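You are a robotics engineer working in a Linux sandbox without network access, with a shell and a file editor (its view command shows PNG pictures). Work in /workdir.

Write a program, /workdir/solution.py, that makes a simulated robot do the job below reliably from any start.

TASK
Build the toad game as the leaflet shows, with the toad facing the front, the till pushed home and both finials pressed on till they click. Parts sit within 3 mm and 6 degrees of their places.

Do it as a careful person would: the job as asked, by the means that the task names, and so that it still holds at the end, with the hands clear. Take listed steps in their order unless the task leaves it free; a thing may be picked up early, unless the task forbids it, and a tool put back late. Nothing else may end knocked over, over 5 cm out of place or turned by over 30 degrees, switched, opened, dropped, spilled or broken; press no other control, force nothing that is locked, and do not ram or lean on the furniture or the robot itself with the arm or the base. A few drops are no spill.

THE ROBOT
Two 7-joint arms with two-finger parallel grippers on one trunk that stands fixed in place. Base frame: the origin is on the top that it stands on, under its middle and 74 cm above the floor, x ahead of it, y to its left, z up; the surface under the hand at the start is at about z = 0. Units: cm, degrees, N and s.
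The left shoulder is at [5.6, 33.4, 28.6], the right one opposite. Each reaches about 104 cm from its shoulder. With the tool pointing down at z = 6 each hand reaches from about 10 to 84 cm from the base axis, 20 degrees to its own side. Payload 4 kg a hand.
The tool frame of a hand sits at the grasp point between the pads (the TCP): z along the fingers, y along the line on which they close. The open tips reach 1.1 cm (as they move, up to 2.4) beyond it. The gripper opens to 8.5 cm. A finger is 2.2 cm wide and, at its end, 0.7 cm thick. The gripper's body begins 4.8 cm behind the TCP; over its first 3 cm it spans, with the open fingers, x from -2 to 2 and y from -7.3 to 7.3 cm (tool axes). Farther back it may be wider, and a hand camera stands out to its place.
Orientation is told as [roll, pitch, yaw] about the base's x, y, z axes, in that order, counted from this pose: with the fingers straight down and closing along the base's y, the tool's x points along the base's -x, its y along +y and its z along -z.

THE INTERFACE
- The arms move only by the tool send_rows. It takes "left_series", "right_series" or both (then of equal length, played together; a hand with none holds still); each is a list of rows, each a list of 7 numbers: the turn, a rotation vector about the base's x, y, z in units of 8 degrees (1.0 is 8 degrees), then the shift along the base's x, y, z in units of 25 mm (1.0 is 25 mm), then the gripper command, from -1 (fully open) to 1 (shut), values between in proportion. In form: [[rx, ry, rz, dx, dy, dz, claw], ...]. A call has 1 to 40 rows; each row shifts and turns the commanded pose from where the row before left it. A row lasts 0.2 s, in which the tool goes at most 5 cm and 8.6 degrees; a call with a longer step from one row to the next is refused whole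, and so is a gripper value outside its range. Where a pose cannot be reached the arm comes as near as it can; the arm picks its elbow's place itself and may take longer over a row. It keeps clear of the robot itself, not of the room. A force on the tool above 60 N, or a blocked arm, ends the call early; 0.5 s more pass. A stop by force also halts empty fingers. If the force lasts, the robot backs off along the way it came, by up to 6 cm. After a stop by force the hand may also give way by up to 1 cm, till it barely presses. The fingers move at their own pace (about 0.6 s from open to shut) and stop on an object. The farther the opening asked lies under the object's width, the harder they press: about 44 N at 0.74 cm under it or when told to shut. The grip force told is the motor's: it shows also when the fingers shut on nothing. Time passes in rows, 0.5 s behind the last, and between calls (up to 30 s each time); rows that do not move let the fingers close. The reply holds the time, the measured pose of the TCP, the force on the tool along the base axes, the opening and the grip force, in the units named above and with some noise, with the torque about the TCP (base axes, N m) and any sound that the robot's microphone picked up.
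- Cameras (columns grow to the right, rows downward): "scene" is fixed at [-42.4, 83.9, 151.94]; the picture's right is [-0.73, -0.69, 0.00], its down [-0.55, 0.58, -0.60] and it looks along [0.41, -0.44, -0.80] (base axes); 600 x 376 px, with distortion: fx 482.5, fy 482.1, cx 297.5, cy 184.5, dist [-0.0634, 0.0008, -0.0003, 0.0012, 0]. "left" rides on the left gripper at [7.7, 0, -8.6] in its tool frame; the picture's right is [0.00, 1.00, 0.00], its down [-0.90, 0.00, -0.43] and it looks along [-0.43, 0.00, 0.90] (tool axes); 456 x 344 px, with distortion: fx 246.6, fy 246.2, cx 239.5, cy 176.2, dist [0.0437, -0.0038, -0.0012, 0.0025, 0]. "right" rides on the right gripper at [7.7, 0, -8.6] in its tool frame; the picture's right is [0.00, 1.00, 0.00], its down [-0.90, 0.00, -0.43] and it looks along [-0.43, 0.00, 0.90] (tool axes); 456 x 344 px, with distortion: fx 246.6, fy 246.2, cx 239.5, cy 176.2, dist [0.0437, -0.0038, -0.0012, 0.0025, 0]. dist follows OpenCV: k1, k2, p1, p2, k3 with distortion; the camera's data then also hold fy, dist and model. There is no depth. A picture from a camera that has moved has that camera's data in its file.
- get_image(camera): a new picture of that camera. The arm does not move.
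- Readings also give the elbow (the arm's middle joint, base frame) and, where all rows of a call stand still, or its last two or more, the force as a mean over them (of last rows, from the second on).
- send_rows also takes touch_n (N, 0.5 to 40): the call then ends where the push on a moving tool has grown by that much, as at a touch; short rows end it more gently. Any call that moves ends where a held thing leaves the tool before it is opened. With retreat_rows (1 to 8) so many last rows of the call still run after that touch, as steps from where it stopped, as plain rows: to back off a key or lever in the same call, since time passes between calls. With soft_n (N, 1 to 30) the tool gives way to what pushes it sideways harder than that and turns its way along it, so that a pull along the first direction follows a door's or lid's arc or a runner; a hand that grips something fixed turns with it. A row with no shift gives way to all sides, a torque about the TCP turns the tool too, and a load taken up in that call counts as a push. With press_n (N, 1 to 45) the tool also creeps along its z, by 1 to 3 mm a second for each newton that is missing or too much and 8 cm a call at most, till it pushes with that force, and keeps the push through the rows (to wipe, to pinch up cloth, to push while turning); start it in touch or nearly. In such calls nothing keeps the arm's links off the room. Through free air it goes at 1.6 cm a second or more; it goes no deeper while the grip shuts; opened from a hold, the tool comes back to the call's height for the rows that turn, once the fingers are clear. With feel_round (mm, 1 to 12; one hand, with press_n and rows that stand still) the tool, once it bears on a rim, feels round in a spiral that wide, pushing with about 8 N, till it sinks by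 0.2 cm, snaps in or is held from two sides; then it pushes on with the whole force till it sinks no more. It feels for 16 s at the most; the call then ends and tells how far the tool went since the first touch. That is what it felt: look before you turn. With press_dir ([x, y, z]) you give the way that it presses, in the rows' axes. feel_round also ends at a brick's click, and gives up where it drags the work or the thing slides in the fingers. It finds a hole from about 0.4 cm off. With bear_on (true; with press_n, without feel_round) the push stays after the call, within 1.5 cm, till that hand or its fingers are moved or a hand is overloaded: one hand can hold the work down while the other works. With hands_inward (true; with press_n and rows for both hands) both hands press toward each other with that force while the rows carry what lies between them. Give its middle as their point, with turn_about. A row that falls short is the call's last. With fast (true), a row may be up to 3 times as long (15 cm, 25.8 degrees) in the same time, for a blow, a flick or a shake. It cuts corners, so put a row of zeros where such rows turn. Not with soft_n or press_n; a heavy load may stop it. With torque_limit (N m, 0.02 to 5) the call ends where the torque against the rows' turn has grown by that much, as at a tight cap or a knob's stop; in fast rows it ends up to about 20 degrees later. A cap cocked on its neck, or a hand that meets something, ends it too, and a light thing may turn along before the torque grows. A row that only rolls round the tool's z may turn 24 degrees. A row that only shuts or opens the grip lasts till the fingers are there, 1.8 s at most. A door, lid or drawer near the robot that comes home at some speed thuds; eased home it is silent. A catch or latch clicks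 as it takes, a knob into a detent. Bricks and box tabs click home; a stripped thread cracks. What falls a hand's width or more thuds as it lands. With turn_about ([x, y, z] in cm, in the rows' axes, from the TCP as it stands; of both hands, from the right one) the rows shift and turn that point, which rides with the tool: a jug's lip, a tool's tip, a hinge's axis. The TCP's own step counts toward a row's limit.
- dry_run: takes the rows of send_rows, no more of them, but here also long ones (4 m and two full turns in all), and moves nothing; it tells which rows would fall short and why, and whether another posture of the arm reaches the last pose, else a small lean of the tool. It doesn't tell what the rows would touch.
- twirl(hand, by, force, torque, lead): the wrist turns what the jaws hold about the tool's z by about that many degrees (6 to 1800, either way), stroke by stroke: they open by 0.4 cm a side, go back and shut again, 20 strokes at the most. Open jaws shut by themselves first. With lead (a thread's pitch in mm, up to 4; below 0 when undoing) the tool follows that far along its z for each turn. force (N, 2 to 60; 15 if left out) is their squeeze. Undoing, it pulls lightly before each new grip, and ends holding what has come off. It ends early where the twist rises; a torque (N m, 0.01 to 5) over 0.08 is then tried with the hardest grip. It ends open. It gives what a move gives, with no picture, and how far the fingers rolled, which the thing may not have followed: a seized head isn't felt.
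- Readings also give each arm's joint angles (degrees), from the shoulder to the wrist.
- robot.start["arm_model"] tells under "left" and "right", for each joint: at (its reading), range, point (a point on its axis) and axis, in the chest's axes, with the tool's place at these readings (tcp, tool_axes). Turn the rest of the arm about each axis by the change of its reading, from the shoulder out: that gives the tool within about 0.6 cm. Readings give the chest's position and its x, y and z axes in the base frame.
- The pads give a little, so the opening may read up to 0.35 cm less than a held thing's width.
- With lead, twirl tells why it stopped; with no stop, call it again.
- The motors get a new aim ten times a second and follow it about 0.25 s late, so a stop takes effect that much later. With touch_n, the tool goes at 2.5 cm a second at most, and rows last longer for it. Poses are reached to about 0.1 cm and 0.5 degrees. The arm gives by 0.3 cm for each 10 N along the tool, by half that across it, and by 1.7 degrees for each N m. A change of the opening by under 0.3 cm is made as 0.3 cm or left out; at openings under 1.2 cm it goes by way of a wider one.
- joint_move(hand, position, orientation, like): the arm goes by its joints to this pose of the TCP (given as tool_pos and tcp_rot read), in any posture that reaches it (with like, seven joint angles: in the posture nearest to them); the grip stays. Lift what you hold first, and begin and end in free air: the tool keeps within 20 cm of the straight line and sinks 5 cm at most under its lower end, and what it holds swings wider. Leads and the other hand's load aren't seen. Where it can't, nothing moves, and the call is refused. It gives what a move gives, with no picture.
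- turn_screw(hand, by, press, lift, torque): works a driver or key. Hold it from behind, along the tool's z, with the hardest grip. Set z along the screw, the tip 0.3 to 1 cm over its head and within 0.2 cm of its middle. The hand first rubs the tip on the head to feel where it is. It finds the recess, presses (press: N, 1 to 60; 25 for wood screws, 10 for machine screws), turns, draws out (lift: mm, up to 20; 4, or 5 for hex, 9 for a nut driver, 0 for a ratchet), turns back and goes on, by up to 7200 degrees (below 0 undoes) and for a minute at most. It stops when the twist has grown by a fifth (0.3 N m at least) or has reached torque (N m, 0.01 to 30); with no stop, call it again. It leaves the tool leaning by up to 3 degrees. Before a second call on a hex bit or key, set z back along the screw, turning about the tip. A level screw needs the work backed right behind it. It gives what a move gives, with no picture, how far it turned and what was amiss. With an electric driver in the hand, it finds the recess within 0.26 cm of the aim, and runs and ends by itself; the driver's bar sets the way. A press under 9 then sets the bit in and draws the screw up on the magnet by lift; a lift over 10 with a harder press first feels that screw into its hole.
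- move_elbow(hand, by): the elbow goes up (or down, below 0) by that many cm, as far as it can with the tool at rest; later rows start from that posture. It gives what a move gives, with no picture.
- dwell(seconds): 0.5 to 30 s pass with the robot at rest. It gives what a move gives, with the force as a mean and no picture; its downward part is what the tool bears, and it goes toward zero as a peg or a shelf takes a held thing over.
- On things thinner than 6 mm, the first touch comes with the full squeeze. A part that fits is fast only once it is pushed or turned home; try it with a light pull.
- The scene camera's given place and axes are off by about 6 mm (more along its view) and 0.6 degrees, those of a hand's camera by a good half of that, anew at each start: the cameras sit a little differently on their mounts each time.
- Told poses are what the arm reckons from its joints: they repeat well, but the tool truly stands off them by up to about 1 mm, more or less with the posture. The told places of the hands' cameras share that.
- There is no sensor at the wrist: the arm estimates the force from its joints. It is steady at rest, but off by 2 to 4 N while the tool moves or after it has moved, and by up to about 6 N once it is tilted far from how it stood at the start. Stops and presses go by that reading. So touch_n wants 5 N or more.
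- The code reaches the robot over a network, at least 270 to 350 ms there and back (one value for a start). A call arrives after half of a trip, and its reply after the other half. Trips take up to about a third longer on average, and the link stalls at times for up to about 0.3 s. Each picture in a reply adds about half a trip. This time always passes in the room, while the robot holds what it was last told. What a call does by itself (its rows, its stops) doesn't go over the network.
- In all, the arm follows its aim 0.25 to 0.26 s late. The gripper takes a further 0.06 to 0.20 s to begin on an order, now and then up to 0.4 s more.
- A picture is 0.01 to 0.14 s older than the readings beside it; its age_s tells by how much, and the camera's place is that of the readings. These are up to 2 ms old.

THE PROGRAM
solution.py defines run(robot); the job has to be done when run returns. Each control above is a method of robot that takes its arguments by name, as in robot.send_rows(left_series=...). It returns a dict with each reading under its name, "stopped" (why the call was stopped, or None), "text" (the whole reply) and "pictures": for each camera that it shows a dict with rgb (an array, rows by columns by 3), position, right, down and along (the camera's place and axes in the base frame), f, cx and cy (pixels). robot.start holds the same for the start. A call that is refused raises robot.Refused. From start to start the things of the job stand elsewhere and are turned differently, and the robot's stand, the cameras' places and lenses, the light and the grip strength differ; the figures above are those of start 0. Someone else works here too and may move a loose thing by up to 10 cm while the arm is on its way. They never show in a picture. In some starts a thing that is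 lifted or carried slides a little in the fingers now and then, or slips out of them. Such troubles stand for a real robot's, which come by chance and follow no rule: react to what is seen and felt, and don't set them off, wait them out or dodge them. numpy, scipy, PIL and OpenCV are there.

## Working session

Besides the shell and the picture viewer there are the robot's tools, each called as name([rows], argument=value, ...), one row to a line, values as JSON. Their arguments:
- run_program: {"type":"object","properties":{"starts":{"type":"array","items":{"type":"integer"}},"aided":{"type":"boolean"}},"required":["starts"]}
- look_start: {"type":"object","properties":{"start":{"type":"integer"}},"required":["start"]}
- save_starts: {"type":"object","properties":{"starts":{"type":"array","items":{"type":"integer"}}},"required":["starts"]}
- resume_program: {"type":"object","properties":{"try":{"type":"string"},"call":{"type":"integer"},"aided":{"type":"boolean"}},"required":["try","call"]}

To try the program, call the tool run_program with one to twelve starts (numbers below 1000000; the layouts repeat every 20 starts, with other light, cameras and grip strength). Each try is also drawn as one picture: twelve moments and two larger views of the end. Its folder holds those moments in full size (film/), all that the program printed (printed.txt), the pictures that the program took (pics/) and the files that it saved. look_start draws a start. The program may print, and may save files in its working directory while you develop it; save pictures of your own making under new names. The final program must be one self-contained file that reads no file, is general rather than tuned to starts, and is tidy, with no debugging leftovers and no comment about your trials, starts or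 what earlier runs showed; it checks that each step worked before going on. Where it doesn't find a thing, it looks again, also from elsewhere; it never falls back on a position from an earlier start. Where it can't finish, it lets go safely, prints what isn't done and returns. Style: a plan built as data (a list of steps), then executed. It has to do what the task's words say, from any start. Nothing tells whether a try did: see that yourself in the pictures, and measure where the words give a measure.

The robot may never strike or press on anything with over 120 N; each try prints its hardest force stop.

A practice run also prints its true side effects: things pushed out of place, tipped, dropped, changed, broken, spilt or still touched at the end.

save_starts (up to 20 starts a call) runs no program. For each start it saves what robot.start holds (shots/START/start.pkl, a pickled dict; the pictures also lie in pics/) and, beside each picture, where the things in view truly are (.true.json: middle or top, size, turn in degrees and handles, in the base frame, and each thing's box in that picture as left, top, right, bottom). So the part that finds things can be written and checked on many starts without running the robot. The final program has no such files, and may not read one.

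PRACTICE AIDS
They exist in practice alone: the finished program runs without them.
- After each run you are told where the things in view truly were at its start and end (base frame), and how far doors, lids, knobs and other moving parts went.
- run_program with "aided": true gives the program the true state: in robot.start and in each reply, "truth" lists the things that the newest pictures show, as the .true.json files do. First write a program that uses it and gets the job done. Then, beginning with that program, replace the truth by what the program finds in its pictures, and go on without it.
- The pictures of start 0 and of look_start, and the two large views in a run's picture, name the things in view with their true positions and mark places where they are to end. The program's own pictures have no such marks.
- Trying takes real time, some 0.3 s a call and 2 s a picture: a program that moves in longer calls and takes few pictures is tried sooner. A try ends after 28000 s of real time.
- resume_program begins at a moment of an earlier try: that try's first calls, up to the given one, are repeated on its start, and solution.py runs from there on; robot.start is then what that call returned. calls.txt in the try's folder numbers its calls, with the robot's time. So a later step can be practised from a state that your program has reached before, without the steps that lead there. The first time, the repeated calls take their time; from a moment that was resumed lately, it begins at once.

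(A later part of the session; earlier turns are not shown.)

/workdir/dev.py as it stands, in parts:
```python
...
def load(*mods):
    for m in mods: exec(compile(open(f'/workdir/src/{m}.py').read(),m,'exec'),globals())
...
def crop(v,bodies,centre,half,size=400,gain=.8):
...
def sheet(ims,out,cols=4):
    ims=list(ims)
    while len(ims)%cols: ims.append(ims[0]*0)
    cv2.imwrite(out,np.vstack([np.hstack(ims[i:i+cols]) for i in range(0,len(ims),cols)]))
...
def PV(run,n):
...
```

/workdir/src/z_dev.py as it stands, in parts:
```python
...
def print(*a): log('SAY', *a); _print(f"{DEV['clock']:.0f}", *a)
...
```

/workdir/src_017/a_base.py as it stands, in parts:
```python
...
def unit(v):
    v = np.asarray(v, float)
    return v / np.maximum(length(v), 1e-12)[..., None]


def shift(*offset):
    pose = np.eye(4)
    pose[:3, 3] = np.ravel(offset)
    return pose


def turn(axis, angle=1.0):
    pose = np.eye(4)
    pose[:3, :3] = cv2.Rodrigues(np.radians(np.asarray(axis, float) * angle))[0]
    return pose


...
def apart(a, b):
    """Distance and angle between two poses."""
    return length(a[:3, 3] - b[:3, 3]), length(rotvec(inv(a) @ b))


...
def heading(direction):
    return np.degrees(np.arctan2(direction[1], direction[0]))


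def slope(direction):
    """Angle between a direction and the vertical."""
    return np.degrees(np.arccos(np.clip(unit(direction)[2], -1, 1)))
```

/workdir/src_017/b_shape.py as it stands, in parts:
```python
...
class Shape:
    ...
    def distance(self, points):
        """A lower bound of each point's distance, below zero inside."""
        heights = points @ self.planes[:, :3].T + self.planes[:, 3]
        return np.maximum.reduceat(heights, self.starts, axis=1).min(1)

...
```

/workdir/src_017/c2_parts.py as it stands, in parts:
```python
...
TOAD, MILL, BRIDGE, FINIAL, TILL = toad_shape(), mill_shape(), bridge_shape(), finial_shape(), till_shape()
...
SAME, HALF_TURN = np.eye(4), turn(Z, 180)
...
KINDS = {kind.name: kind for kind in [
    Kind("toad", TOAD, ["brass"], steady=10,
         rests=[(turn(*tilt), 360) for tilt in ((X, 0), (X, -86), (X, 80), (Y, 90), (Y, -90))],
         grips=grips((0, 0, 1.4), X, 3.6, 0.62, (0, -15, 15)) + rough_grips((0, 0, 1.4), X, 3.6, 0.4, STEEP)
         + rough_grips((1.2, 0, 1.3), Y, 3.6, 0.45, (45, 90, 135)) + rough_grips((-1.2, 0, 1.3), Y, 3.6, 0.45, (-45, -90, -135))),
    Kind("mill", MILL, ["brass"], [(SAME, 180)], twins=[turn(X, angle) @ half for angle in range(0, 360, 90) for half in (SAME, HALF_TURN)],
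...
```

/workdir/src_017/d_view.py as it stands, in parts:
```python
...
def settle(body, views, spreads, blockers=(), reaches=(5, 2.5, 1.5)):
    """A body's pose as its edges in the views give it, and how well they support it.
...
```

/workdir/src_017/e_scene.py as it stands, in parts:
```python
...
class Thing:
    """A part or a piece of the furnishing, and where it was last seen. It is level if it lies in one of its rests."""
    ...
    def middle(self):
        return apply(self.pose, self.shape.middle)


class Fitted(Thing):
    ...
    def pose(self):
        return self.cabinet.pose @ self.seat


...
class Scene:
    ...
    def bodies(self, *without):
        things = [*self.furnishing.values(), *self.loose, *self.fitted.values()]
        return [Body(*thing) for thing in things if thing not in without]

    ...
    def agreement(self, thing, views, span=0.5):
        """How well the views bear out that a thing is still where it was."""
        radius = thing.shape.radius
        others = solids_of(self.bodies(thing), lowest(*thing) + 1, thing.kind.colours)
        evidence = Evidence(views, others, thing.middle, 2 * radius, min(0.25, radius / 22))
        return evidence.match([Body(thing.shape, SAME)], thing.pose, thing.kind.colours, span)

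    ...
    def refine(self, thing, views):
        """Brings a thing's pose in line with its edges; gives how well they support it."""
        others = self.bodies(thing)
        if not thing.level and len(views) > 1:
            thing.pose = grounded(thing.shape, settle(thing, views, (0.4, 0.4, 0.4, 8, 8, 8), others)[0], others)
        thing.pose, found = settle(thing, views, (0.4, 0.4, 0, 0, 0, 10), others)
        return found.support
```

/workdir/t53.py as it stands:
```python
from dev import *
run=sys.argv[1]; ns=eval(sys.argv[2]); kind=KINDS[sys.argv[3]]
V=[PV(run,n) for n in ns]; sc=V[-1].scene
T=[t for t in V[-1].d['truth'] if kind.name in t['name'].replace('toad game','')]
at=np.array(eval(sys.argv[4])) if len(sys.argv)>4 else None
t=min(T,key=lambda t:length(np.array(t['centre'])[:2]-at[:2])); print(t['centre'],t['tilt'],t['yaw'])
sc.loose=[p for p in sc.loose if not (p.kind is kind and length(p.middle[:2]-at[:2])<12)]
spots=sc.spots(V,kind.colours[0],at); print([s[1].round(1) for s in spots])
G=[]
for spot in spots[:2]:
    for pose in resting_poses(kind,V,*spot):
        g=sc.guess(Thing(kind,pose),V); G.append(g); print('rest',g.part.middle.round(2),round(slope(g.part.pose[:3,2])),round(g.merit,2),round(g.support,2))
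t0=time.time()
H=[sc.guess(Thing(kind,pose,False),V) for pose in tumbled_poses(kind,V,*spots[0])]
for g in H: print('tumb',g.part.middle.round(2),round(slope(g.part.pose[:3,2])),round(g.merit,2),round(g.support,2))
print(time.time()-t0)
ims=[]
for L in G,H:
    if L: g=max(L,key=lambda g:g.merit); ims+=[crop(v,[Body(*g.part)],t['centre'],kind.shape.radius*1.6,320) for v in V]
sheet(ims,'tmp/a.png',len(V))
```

View /workdir/tmp/a.png

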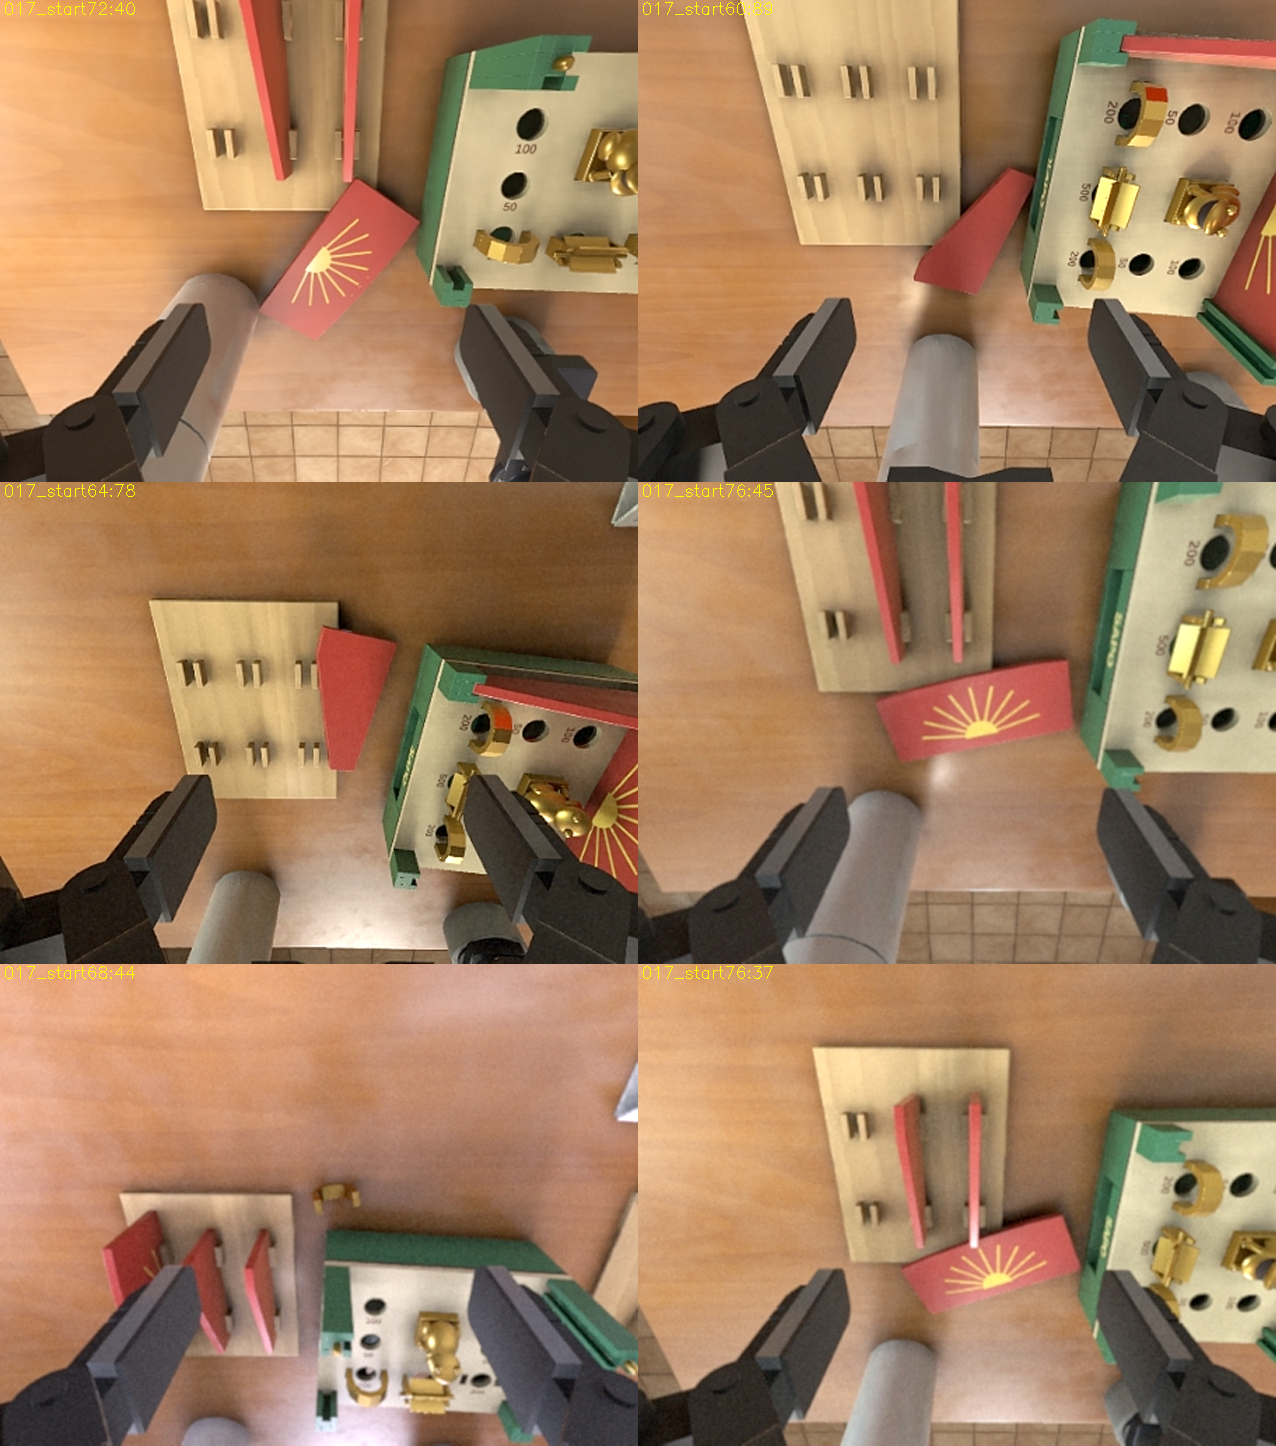

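```bash
cd /workdir && for s in 62 61 65 70 73 74 78; do echo == $s; grep -E "PICK|FOUND|SAY|DROP|hand_over" runs/017_start$s/log.txt | grep -A7 -E "DROP (back|side|till)" | cut -c1-170 | grep -v "dev drop"; done; echo; grep -E "PICK|FOUND|SAY|DROP" runs/017_start64/log.txt | head -8;  grep -E "PICK|FOUND|SAY|DROP" runs/017_start60/log.txt | head -22
```

```text
== 62
430#198 DROP back wall [28.8 41.1 22.9]
447#207 FOUND back wall [29.3 41.1 5.0] tilt 0 level true [([29.2, 41.2, 5.0], 0, 1.0)]
447#207 PICK back wall left g [2] 0.8 rough cost 3.9 open 2.4 [29.3 41.1 5.0] level lean 0
493#228 PICK back wall left g [0] 0.8  cost 1.4 open 2.4 [47.0 16.0 4.2] level lean 0
562#265 PICK side wall left g [0] 0.8  cost 1.3 open 2.4 [29.1 39.0 4.6] level lean 0
645#309 PICK side wall left g [0] 0.8  cost 1.7 open 2.4 [29.0 33.5 4.6] level lean 0
722#350 PICK finial right g [1] 2.4  cost 2.4 open 4.0 [37.5 -19.4 2.4] level lean 0
== 61
427#210 DROP side wall [33.9 28.2 12.1]
459#226 FOUND side wall [33.1 28.3 4.6] tilt 0 level true [([33.2, 28.4, 4.6], 0, 0.0)]
459#226 PICK side wall left g [0] 0.8  cost 3.2 open 2.4 [33.1 28.3 4.6] level lean 0
552#273 PICK side wall left g [0] 0.8  cost 1.2 open 2.4 [33.9 33.9 4.6] level lean 0
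570#285 SAY right side wall: it found no way there; nothing moved
628#317 PICK finial right g [0] 2.4  cost 3.1 open 4.0 [44.7 -23.5 2.4] level lean 0
708#360 PICK finial right g [0] 2.4  cost 2.1 open 4.0 [44.4 -18.9 2.4] level lean 0
== 65
425#212 DROP side wall [28.8 28.4 12.0]
467#228 FOUND side wall [27.8 28.6 4.6] tilt 0 level true [([27.9, 28.5, 4.6], 0, 0.0)]
467#228 PICK side wall left g [0] 0.8  cost 3.7 open 2.4 [28.9 34.0 4.6] level lean 0
548#269 PICK side wall left g [0] 0.8  cost 2.0 open 2.4 [27.8 28.6 4.6] level lean 0
626#310 PICK finial right g [0] 2.4  cost 2.6 open 3.0 [38.1 -19.5 2.4] level lean 0
688#346 PICK finial right g [1] 2.4  cost 1.2 open 4.0 [38.0 -24.0 2.4] level lean 0
707#357 SAY right finial: the fingers didn't get hold of the finial
== 70
460#210 DROP back wall [33.9 29.5 22.9]
482#222 FOUND back wall [34.3 29.4 5.0] tilt 0 level true [([34.3, 29.5, 5.0], 0, 0.0)]
482#222 PICK back wall left g [0] 0.8  cost 1.8 open 2.4 [34.3 29.4 5.0] level lean 0
553#258 PICK side wall left g [0] 0.8  cost 1.3 open 2.4 [33.9 18.4 4.6] level lean 0
631#301 PICK side wall left g [0] 0.8  cost 1.3 open 2.4 [33.9 23.9 4.6] level lean 0
709#343 PICK finial right g [1] 2.4  cost 2.4 open 4.0 [43.5 -30.1 2.4] level lean 0
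783#386 PICK finial right g [0] 2.4  cost 1.0 open 4.0 [44.1 -34.6 2.4] level lean 0
== 73
418#202 DROP side wall [31.0 13.5 22.6]
449#216 FOUND side wall [46.8 23.0 1.0] tilt 98  true [([46.7, 22.9, 1.0], 97, 81.0)]
449#216 PICK side wall left g [0] 0.8  cost 4.1 open 1.4 [34.1 23.7 4.6] level lean 0
477#228 SAY left side wall: the fingers didn't get hold of the side wall
498#239 FOUND side wall [34.1 24.4 4.6] tilt 0 level true [([34.0, 23.9, 4.6], 9, 0.0)]
498#239 PICK side wall left g [1] 0.8  cost 4.2 open 2.4 [34.1 24.4 4.6] level lean 0
638#300 FOUND side wall [46.1 24.8 1.2] tilt 95  true [([46.1, 24.7, 1.1], 95, 68.0)]
== 74
457#227 DROP side wall [31.2 9.9 22.5]
498#240 FOUND side wall [25.4 14.1 4.5] tilt 98  true [([25.4, 14.2, 4.5], 98, -103.0)]
498#240 PICK side wall left g [0] 0.8  cost 3.2 open 2.4 [29.0 23.9 4.6] level lean 0
591#282 PICK side wall right g [25] 7.6 rough cost 7.1 open 8.5 [25.4 14.1 4.5]  lean 30
641#303 PICK side wall right g [21] 3.68 rough cost 5.4 open 5.3 [46.9 4.0 0.4] level lean 0
672#314 l hand_over<deliver 8 [36.36 6.63 32.75] e [0.07 -0.03 0.01] 0.5 F [0 6 -3] g 8.52 
672#315 LOOK 61 l hand_over<deliver 
== 78
346#183 DROP side wall [33.9 33.7 22.5]
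381#196 FOUND side wall [33.8 33.7 4.6] tilt 0 level true [([33.9, 33.5, 4.6], 0, 0.0)]
381#196 PICK side wall left g [0] 0.8  cost 3.2 open 2.4 [33.8 33.7 4.6] level lean 0
464#240 PICK side wall left g [0] 0.8  cost 1.2 open 2.4 [33.9 39.2 4.6] level lean 0
542#280 PICK finial right g [0] 2.4  cost 3.5 open 3.4 [43.9 -16.0 2.4] level lean 0
609#319 PICK finial right g [1] 2.4  cost 1.2 open 4.0 [43.7 -20.5 2.4] level lean 0
666#356 PICK till right g [0] 1.6  cost 2.1 open 3.2 [29.0 -12.8 2.3] level lean 0
686#367 DROP till [29.0 -12.8 22.1]
704#376 FOUND till [13.3 -13.3 1.5] tilt 0 level true [([13.3, -13.2, 1.5], 0, 72.0)]
704#376 PICK till right g [2] 1.6  cost 4.5 open 3.2 [13.3 -13.3 1.5] level lean 12
799#418 SAY The toad game is built.

81#26 PICK toad right g [1] 3.6  cost 1.1 open 5.2 [37.0 -15.7 3.5] level lean 0
112#35 DROP toad [34.1 -9.1 21.6]
113#36 SAY toad: dev drop
133#44 FOUND toad [34.4 -7.9 2.7] tilt 0 level true [([34.4, -7.9, 2.7], 0, -86.0)]
133#44 PICK toad right g [48] 3.6 rough cost 8.0 open 5.2 [34.4 -7.9 2.7] level lean 45
196#64 PICK toad right g [49] 3.6 rough cost 5.7 open 5.2 [39.1 -39.7 1.8] level lean 45
236#81 PICK toad right g [0] 3.6  cost 1.3 open 5.2 [39.1 -40.1 2.7] level lean 0
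283#107 PICK mill right g [0] 5.4  cost 1.4 open 7.0 [43.3 -15.5 1.9] level lean 0
64#23 PICK toad right g [1] 3.6  cost 2.1 open 5.2 [35.9 -7.5 3.5] level lean 0
100#34 DROP toad [33.7 -0.4 21.6]
102#35 SAY toad: dev drop
118#43 FOUND toad [33.8 3.0 2.2] tilt 86 level true [([33.0, 1.3, 1.6], 99, 28.0)]
118#43 PICK toad right g [37] 3.6 rough cost 5.8 open 5.2 [33.8 3.0 2.2] level lean 19
140#46 SAY toad: a part isn't where it was seen
161#54 FOUND toad [32.9 2.8 1.3] tilt 96  true [([33.0, 1.3, 1.6], 99, 28.0)]
161#54 SAY toad: the part can't be reached
193#62 FOUND toad [33.6 2.8 2.1] tilt 80 level true [([33.0, 1.3, 1.6], 99, 28.0)]
193#62 PICK toad right g [17] 3.6 rough cost 5.0 open 5.2 [33.6 2.8 2.1] level lean 10
237#75 SAY toad: the fingers didn't get hold of the toad
257#83 FOUND toad [34.3 1.7 2.7] tilt 0 level true [([33.3, 1.0, 1.6], 99, 33.0)]
257#83 PICK toad right g [0] 3.6  cost 3.9 open 3.9 [34.3 1.7 2.7] level lean 0
284#92 SAY toad: the fingers didn't get hold of the toad
304#100 FOUND toad [34.2 1.9 2.7] tilt 0 level true [([33.2, 1.1, 1.6], 99, 33.0)]
304#100 PICK toad right g [24] 3.6 rough cost 4.2 open 5.2 [34.2 1.9 2.7] level lean 30
319#103 SAY toad: a part isn't where it was seen
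341#111 FOUND toad [33.6 2.8 2.1] tilt 80 level true [([33.2, 1.1, 1.6], 99, 33.0)]
341#111 PICK toad right g [13] 3.6 rough cost 7.6 open 5.2 [33.6 2.8 2.1] level lean 40
381#123 SAY toad: the fingers didn't get hold of the toad
402#131 FOUND toad [34.4 3.0 1.8] tilt 90 level true [([33.1, 1.2, 1.6], 99, 33.0)]
402#131 PICK toad right g [57] 3.6 rough cost 5.4 open 5.2 [34.4 3.0 1.8] level lean 0
```

```bash
cd /workdir && export OMP_NUM_THREADS=1 && cat > t70.py <<'EOF'
from dev import *
ims=[]
for run,ns in eval(sys.argv[1]):
  for n in ns:
    v=PV(run,n); T=[t for t in v.d['truth'] if sys.argv[2] in t['name'].replace('toad game','')]
    if not T: continue
    t=T[0]; print(run,n,v.d['where'],t['centre'],t['tilt'],t['yaw'],t['size'],[(p.middle.round(1),round(slope(p.pose[:3,2])),round(heading(p.pose[:3,0]))) for p in v.scene.loose if p.kind.name==sys.argv[2]])
    ims.append(crop(v,[],t['centre'],float(sys.argv[3]),240))
sheet(ims,'tmp/a.png',6)
EOF
python t70.py "[('017_start64',range(12,26)),('017_start60',range(12,22))]" toad 4.5
```

```text
017_start64 12 view<views_round [34.4, -7.9, 2.7] 0 -86.0 [3.6, 4.3, 5.4] []
017_start64 13 view<views_round [34.4, -7.9, 2.7] 0 -86.0 [3.6, 4.3, 5.4] []
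017_start64 14 view<views_round [34.4, -7.9, 2.7] 0 -86.0 [3.6, 4.3, 5.4] []
017_start64 15 view<views_round [34.4, -7.9, 2.7] 0 -86.0 [3.6, 4.3, 5.4] []
017_start64 16 pick_up<dev_pick [34.4, -7.9, 2.7] 0 -86.0 [3.6, 4.3, 5.4] [(array([34.4, -7.9,  2.7]), 0, -84)]
017_start64 17 view<views_round [39.1, -39.8, 1.8] 90 -39.0 [3.6, 4.3, 5.4] [(array([ 39. , -40. ,   1.8]), 90, -45)]
017_start64 18 view<views_round [39.1, -39.8, 1.8] 90 -39.0 [3.6, 4.3, 5.4] [(array([ 39. , -40. ,   1.8]), 90, -45)]
017_start64 19 pick_up<dev_pick [39.1, -39.8, 1.8] 90 -39.0 [3.6, 4.3, 5.4] [(array([ 39.1, -39.7,   1.8]), 90, 143)]
017_start64 20 view<views_round [39.0, -40.2, 2.7] 0 -44.0 [3.6, 4.3, 5.4] [(array([ 39. , -40.1,   2.7]), 3, -45)]
017_start64 21 view<views_round [39.0, -40.2, 2.7] 0 -44.0 [3.6, 4.3, 5.4] [(array([ 39. , -40.1,   2.7]), 3, -45)]
017_start64 22 pick_up<dev_pick [39.0, -40.2, 2.7] 0 -44.0 [3.6, 4.3, 5.4] [(array([ 39.1, -40.1,   2.7]), 0, 138)]
017_start64 23 sight<set_in [29.0, 1.9, 21.6] 0 -7.0 [3.6, 4.3, 5.4] [(array([29.1,  2.1, 21.5]), 0, 173)]
017_start64 24 sight<set_in [28.3, 1.5, 10.0] 0 -7.0 [3.6, 4.3, 5.4] [(array([28.4,  1.7, 10. ]), 0, 173)]
017_start64 25 deliver<advance [29.0, 1.9, 9.1] 0 -7.0 [3.6, 4.3, 5.4] []
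017_start60 12 view<views_round [33.0, 1.3, 1.6] 99 28.0 [3.6, 4.3, 5.4] []
017_start60 13 view<views_round [33.0, 1.3, 1.6] 99 28.0 [3.6, 4.3, 5.4] []
017_start60 14 view<views_round [33.0, 1.3, 1.6] 99 28.0 [3.6, 4.3, 5.4] []
017_start60 15 view<views_round [33.0, 1.3, 1.6] 99 28.0 [3.6, 4.3, 5.4] []
017_start60 16 pick_up<dev_pick [33.0, 1.3, 1.6] 99 28.0 [3.6, 4.3, 5.4] [(array([33.8,  3. ,  2.2]), 86, 6)]
017_start60 17 view<views_round [33.0, 1.3, 1.6] 99 28.0 [3.6, 4.3, 5.4] []
017_start60 18 view<views_round [33.0, 1.3, 1.6] 99 28.0 [3.6, 4.3, 5.4] []
017_start60 19 view<views_round [33.0, 1.3, 1.6] 99 28.0 [3.6, 4.3, 5.4] []
017_start60 20 view<views_round [33.0, 1.3, 1.6] 99 28.0 [3.6, 4.3, 5.4] []
017_start60 21 view<views_round [33.0, 1.3, 1.6] 99 28.0 [3.6, 4.3, 5.4] []
```

View /workdir/tmp/a.png

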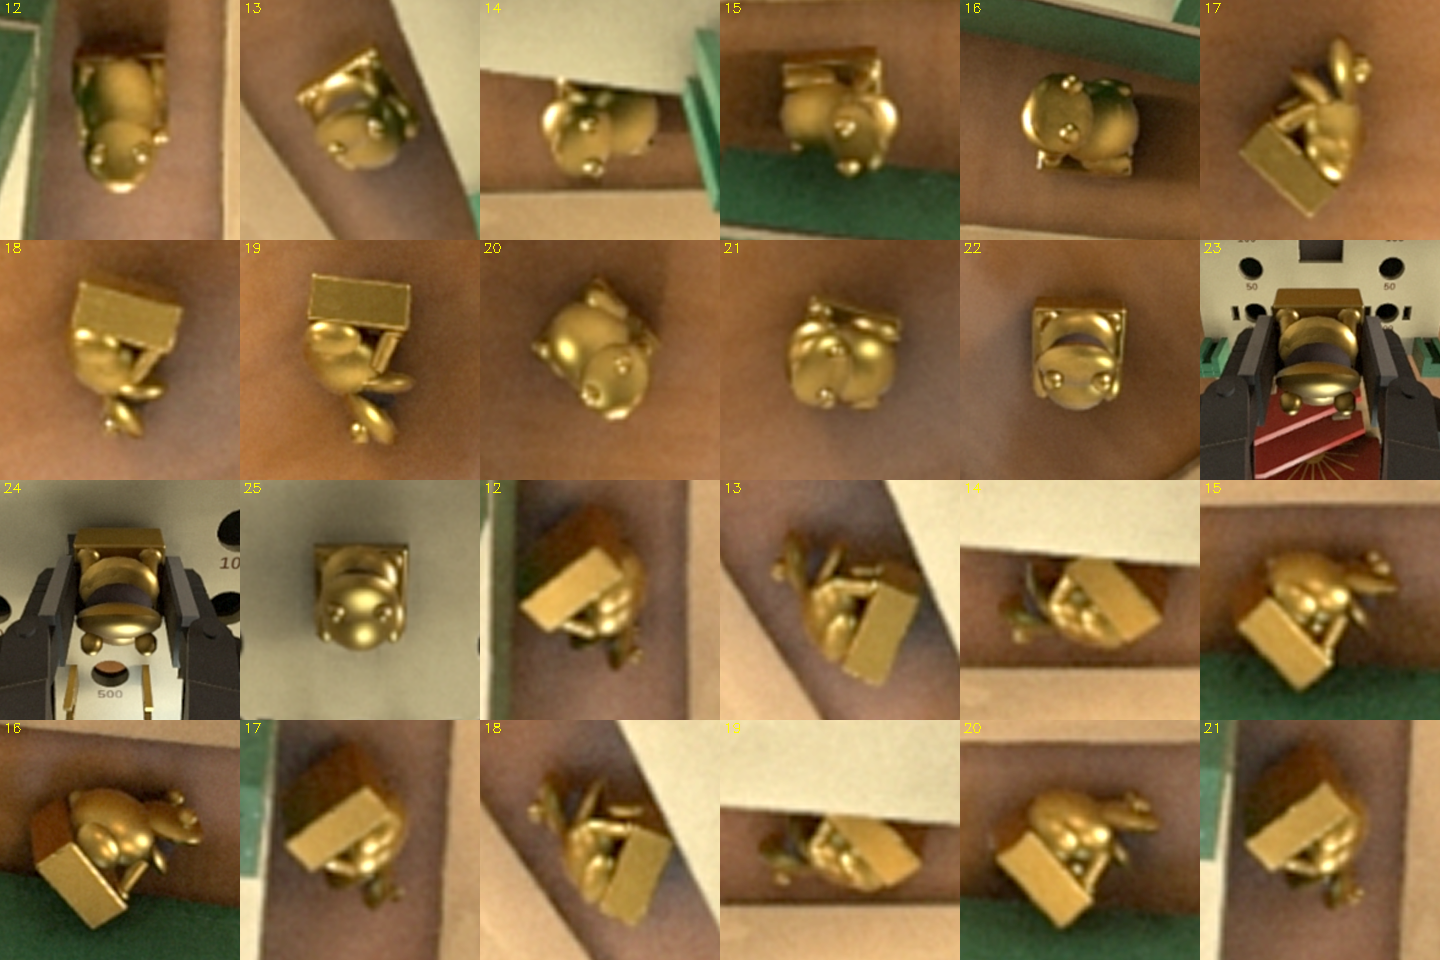

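```bash
cd /workdir && export OMP_NUM_THREADS=1 && cat > t71.py <<'EOF'
from dev import *
from multiprocessing import Pool
def toad_pose(t): return shift(t['centre'])@turn(Z,t['yaw'])@shift(-TOAD.middle)
def one(run):
    out=[]
    for f in sorted(glob.glob(f'runs/{run}/v*.pkl')):
        d=pickle.load(open(f,'rb')); n=int(f[-7:-4])
        T=[t for t in d['truth'] if t['name']=='brass toad' and t['tilt']<3]
        if not T or not any(k in d['where'] for k in ('deliver<advance','views_round<review','pick_up')): continue
        fitted=[x[0] for x in d['fitted']]
        if 'deliver' in d['where'] and (fitted!=['toad'] or d['held']): continue
        if 'pick_up' in d['where'] and fitted: continue
        v=PV(run,n); sc=v.scene; th=sc.fitted.get('toad') or [p for p in sc.loose if p.kind.name=='toad'][0]
        base=th.pose if apart(th.pose,toad_pose(T[0]))[1]<45 else th.pose@HALF_TURN
        sc.fitted.pop('toad',None); sc.loose=[p for p in sc.loose if p is not th]
        r=[]
        for k in range(4):
            p=Thing(KINDS['toad'],base@turn(Z,90*k))
            if fitted: s=settle(p,[v],(0.1,0.1,0.05,0,0,2),sc.bodies(),(3,1.5))[1].support
            else: s=sc.refine(p,[v])
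            m=sc.agreement(p,[v],0.2); r.append((m.score,s))
        r=np.array(r); out.append(f"{run[2:]} {n:3d} {d['where'][:8]} score {r[0,0]:.1f} {(r[1:,0]/r[0,0]).round(2)} sup {r[0,1]:.2f} {(r[1:,1]/r[0,1]).round(2)}")
    return out
if __name__=='__main__':
    for o in Pool(2).imap(one,[r[5:] for r in sorted(glob.glob('runs/01[67]_*'))]): print('\n'.join(o))
EOF
python t71.py | sort -k3,3 -s
```

```text
6_start42  14 deliver< score 10.4 [0.89 0.85 0.89] sup 0.61 [0.55 0.95 0.64]
6_start43  14 deliver< score 11.8 [0.82 0.96 0.81] sup 0.70 [0.37 0.57 0.43]
6_start45  14 deliver< score 11.6 [0.89 0.85 0.89] sup 0.72 [0.59 0.85 0.53]
6_start46  14 deliver< score 10.5 [0.88 0.86 0.91] sup 0.66 [0.56 0.78 0.56]
6_start47  14 deliver< score 13.1 [0.81 0.93 0.82] sup 0.65 [0.57 0.83 0.5 ]
6_start48  14 deliver< score 10.5 [0.88 0.85 0.87] sup 0.71 [0.58 0.86 0.64]
6_start49  14 deliver< score 12.8 [0.8  0.9  0.79] sup 0.75 [0.38 0.76 0.33]
6_start50  14 deliver< score 10.1 [0.87 0.84 0.89] sup 0.65 [0.52 0.81 0.5 ]
6_start51  14 deliver< score 12.5 [0.8  0.93 0.8 ] sup 0.82 [0.35 0.68 0.4 ]
6_start52  14 deliver< score 13.8 [0.82 0.93 0.82] sup 0.73 [0.43 0.71 0.47]
6_start55  14 deliver< score 13.3 [0.81 0.92 0.81] sup 0.62 [0.41 0.65 0.55]
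6_start59  14 deliver< score 13.3 [0.85 0.95 0.85] sup 0.84 [0.42 0.75 0.47]
7_start60  54 deliver< score 13.4 [0.81 0.93 0.83] sup 0.70 [0.4  0.8  0.46]
7_start61  19 deliver< score 9.9 [0.87 0.84 0.87] sup 0.65 [0.59 0.83 0.62]
7_start62  22 deliver< score 13.5 [0.8  0.93 0.82] sup 0.76 [0.43 0.76 0.45]
7_start64  25 deliver< score 9.2 [0.82 0.81 0.84] sup 0.60 [0.59 0.85 0.53]
7_start65  19 deliver< score 12.3 [0.8  0.94 0.82] sup 0.71 [0.5  0.76 0.46]
7_start68  19 deliver< score 13.7 [0.82 0.92 0.81] sup 0.92 [0.46 0.68 0.35]
7_start70  25 deliver< score 13.8 [0.82 0.92 0.82] sup 0.56 [0.51 0.86 0.55]
7_start72  19 deliver< score 13.7 [0.83 0.94 0.82] sup 0.82 [0.39 0.71 0.46]
7_start73  19 deliver< score 10.3 [0.85 0.84 0.85] sup 0.65 [0.56 0.88 0.6 ]
7_start74  22 deliver< score 13.8 [0.82 0.92 0.82] sup 0.80 [0.38 0.68 0.41]
7_start76  19 deliver< score 14.4 [0.8  0.9  0.82] sup 0.78 [0.41 0.7  0.42]
7_start78  14 deliver< score 14.5 [0.82 0.91 0.81] sup 0.85 [0.4  0.7  0.35]
6_start42  11 pick_up< score 9.4 [0.75 0.7  0.71] sup 0.61 [0.59 1.02 0.67]
6_start43  11 pick_up< score 16.0 [0.73 0.81 0.74] sup 0.76 [0.44 0.71 0.52]
6_start45  11 pick_up< score 12.5 [0.79 0.85 0.81] sup 0.65 [0.66 0.98 0.62]
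6_start46  11 pick_up< score 11.2 [0.78 0.76 0.79] sup 0.71 [0.69 1.   0.67]
6_start47  11 pick_up< score 16.0 [0.77 0.83 0.78] sup 0.73 [0.41 0.65 0.41]
6_start48  11 pick_up< score 10.5 [0.8  0.76 0.78] sup 0.61 [0.65 1.03 0.69]
6_start49  11 pick_up< score 13.4 [0.8  0.94 0.87] sup 0.58 [0.55 0.76 0.52]
6_start50  11 pick_up< score 9.0 [0.72 0.8  0.82] sup 0.56 [0.61 0.82 0.64]
6_start51  11 pick_up< score 16.5 [0.77 0.83 0.76] sup 0.66 [0.48 0.66 0.41]
6_start52  11 pick_up< score 16.6 [0.77 0.84 0.76] sup 0.69 [0.57 0.74 0.48]
6_start55  11 pick_up< score 17.0 [0.72 0.8  0.74] sup 0.82 [0.4  0.67 0.37]
6_start59  11 pick_up< score 15.7 [0.79 0.86 0.79] sup 0.71 [0.44 0.73 0.43]
7_start60  11 pick_up< score 10.5 [0.76 0.74 0.76] sup 0.52 [0.54 0.96 0.57]
7_start60  51 pick_up< score 14.3 [0.74 0.83 0.69] sup 0.46 [0.39 0.6  0.41]
7_start61  11 pick_up< score 16.3 [0.76 0.82 0.76] sup 0.78 [0.48 0.66 0.46]
7_start61  16 pick_up< score 9.9 [0.77 0.73 0.78] sup 0.46 [0.62 0.97 0.63]
7_start62  11 pick_up< score 11.9 [0.78 0.77 0.8 ] sup 0.67 [0.68 1.02 0.68]
7_start62  16 pick_up< score 11.5 [0.83 0.97 0.84] sup 0.52 [0.53 0.76 0.57]
7_start62  19 pick_up< score 13.2 [0.82 0.95 0.82] sup 0.60 [0.44 0.62 0.51]
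7_start64  11 pick_up< score 8.7 [0.72 0.66 0.69] sup 0.62 [0.58 0.81 0.45]
7_start64  16 pick_up< score 8.1 [0.86 0.93 0.87] sup 0.35 [0.68 0.79 0.72]
7_start64  22 pick_up< score 8.6 [0.68 0.62 0.68] sup 0.40 [0.54 1.01 0.61]
7_start65  11 pick_up< score 9.6 [0.71 0.78 0.77] sup 0.59 [0.65 0.95 0.59]
7_start65  16 pick_up< score 15.9 [0.79 0.86 0.81] sup 0.65 [0.39 0.67 0.48]
7_start68  11 pick_up< score 9.6 [0.75 0.7  0.72] sup 0.60 [0.67 1.08 0.7 ]
7_start68  16 pick_up< score 15.8 [0.76 0.82 0.76] sup 0.76 [0.43 0.69 0.43]
7_start70  11 pick_up< score 11.2 [0.76 0.77 0.78] sup 0.65 [0.65 0.96 0.64]
7_start70  16 pick_up< score 11.9 [0.9  0.96 0.84] sup 0.60 [0.68 0.65 0.62]
7_start70  22 pick_up< score 16.7 [0.75 0.82 0.76] sup 0.64 [0.47 0.68 0.49]
7_start72  11 pick_up< score 9.9 [0.73 0.71 0.74] sup 0.67 [0.62 0.83 0.6 ]
7_start72  16 pick_up< score 16.0 [0.78 0.85 0.8 ] sup 0.67 [0.52 0.71 0.4 ]
7_start73  11 pick_up< score 14.2 [0.8  0.9  0.76] sup 0.58 [0.53 0.73 0.47]
7_start73  16 pick_up< score 9.6 [0.72 0.7  0.74] sup 0.54 [0.82 1.08 0.8 ]
7_start74  11 pick_up< score 11.0 [0.79 0.77 0.79] sup 0.73 [0.64 0.9  0.66]
7_start74  16 pick_up< score 16.8 [0.72 0.8  0.73] sup 0.78 [0.4  0.62 0.47]
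7_start76  11 pick_up< score 11.0 [0.73 0.75 0.73] sup 0.63 [0.6  1.   0.72]
7_start76  16 pick_up< score 17.0 [0.73 0.79 0.74] sup 0.85 [0.51 0.73 0.5 ]
7_start78  11 pick_up< score 17.4 [0.78 0.82 0.78] sup 0.75 [0.48 0.67 0.46]
```

```bash
cd /workdir && export OMP_NUM_THREADS=1 && python t53.py 017_start60 "range(17,21)" toad "(33,1,0)"; cat > t72.py <<'EOF'
from dev import *
for name in 'toad','bridge','mill','finial','till':
    sh=KINDS[name].shape
    g=np.random.default_rng(0).uniform(sh.low,sh.high,(60000,3)); com=g[sh.distance(g)<0].mean(0)
    H=ConvexHull(sh.corners); V=sh.corners[H.vertices]-com
    D=unit(np.random.default_rng(1).normal(size=(1500,3)))
    h=lambda D:(D@V.T).max(1)
    for s in np.geomspace(.08,.002,300):
        E=unit(D+s*np.random.normal(size=D.shape)); k=h(E)<h(D); D[k]=E[k]
    out=[]
    while len(D):
        d=D[np.argmin(h(D))]; k=D@d>np.cos(np.radians(8)); out.append((k.sum()/15,d,h(d[None])[0])); D=D[~k]
    print(name,com.round(2))
    for p,d,hh in sorted(out,key=lambda o:-o[0]):
        if p>1.5: print(f'   {p:.0f}% down {d.round(2)} tilt {slope(-d):.0f} az {heading(d):.0f} h {hh:.2f}')
EOF
python t72.py
```

```text
[33.0, 1.3, 1.6] 99 28.0
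[array([33.6,  1.6,  0. ])]
rest [33.99  1.96  2.68] 0 7.23 0.25
rest [33.83  3.03  2.18] 86 7.65 0.24
rest [33.8   2.97  2.12] 80 8.11 0.27
rest [34.26  3.03  1.82] 90 7.35 0.23
rest [33.85  3.11  1.82] 90 0.0 0.22
tumb [33.72  2.86  0.7 ] 121 0.0 0.21
tumb [33.81  2.89  0.74] 122 8.0 0.25
tumb [33.96  2.83  1.94] 110 0.0 0.16
tumb [33.61  2.81  1.36] 95 0.0 0.18
tumb [32.97  2.99  1.84] 110 0.0 0.18
tumb [33.04  2.74  1.04] 110 0.0 0.19
tumb [33.8   2.66  1.64] 107 7.59 0.22
tumb [32.93  2.84  1.37] 99 7.76 0.23
9.770178318023682
toad [0.01 0.03 1.99]
   23% down [ 0.99 -0.04  0.15] tilt 99 az -2 h 1.75
   22% down [-0.99 -0.04  0.16] tilt 99 az -178 h 1.77
   16% down [-0.  0. -1.] tilt 0 az 141 h 1.99
   14% down [-0.   -0.99 -0.15] tilt 81 az -90 h 2.11
   11% down [ 0.   1.  -0.1] tilt 84 az 90 h 1.95
   3% down [0.37 0.89 0.26] tilt 105 az 67 h 2.12
   3% down [-0.    0.75  0.66] tilt 131 az 90 h 2.24
   2% down [-0.37  0.89  0.26] tilt 105 az 113 h 2.12
   2% down [0.67 0.61 0.43] tilt 115 az 42 h 2.10
bridge [ 0.01 -0.    2.05]
   32% down [ 0. -1. -0.] tilt 90 az -90 h 0.70
   32% down [-0.  1.  0.] tilt 90 az 90 h 0.70
   7% down [-0. -0. -1.] tilt 0 az -129 h 2.05
   5% down [-0.71  0.    0.71] tilt 135 az 180 h 1.79
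   5% down [0.71 0.   0.71] tilt 135 az 0 h 1.77
   4% down [0.97 0.   0.26] tilt 105 az 0 h 1.93
   4% down [0.26 0.   0.97] tilt 165 az 0 h 1.69
   4% down [-0.97  0.    0.26] tilt 105 az 180 h 1.95
   4% down [-0.26  0.    0.97] tilt 165 az 180 h 1.69
mill [-0.02 -0.01 -0.  ]
   25% down [ 0.  0. -1.] tilt 0 az 88 h 1.09
   23% down [-0.  0.  1.] tilt 180 az 161 h 1.10
   22% down [ 0. -1. -0.] tilt 90 az -90 h 1.08
   22% down [-0.  1. -0.] tilt 90 az 90 h 1.11
finial [-0.   -0.    1.24]
   15% down [-0.  0. -1.] tilt 0 az 98 h 1.24
   5% down [0.9  0.37 0.21] tilt 102 az 23 h 1.14
   4% down [-0.13 -0.97  0.21] tilt 102 az -97 h 1.14
   4% down [-0.97  0.13  0.21] tilt 102 az 173 h 1.14
   4% down [ 0.9  -0.37  0.21] tilt 102 az -23 h 1.14
   4% down [-0.9   0.37  0.21] tilt 102 az 158 h 1.14
   4% down [ 0.6  -0.78  0.21] tilt 102 az -53 h 1.14
   4% down [ 0.37 -0.9   0.21] tilt 102 az -67 h 1.14
   4% down [-0.97 -0.13  0.21] tilt 102 az -172 h 1.14
   4% down [-0.37 -0.9   0.21] tilt 102 az -112 h 1.14
   4% down [-0.78  0.6   0.21] tilt 102 az 142 h 1.14
   4% down [ 0.13 -0.97  0.21] tilt 102 az -83 h 1.14
   3% down [-0.13  0.97  0.21] tilt 102 az 97 h 1.14
   3% down [ 0.78 -0.6   0.21] tilt 102 az -38 h 1.14
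   3% down [0.78 0.6  0.21] tilt 102 az 38 h 1.14
   3% down [ 0.97 -0.13  0.21] tilt 102 az -7 h 1.14
   3% down [0.37 0.9  0.21] tilt 102 az 68 h 1.14
   3% down [0.13 0.97 0.21] tilt 102 az 82 h 1.14
   3% down [-0.78 -0.6   0.21] tilt 102 az -142 h 1.14
   3% down [-0.37  0.9   0.21] tilt 102 az 112 h 1.14
   3% down [-0.6  -0.78  0.21] tilt 102 az -127 h 1.14
   3% down [0.97 0.13 0.21] tilt 102 az 7 h 1.14
   3% down [0.6  0.78 0.21] tilt 102 az 52 h 1.14
   2% down [-0.9  -0.37  0.21] tilt 102 az -157 h 1.14
   2% down [-0.6   0.78  0.21] tilt 102 az 128 h 1.14
till [0.02 1.85 1.08]
   44% down [-0. -0. -1.] tilt 0 az -150 h 1.08
   33% down [0.   0.12 0.99] tilt 173 az 90 h 1.70
   6% down [ 0.  1. -0.] tilt 90 az 90 h 4.15
   4% down [-1.   0.1 -0. ] tilt 90 az 174 h 5.41
   4% down [1.  0.1 0. ] tilt 90 az 6 h 5.36
```

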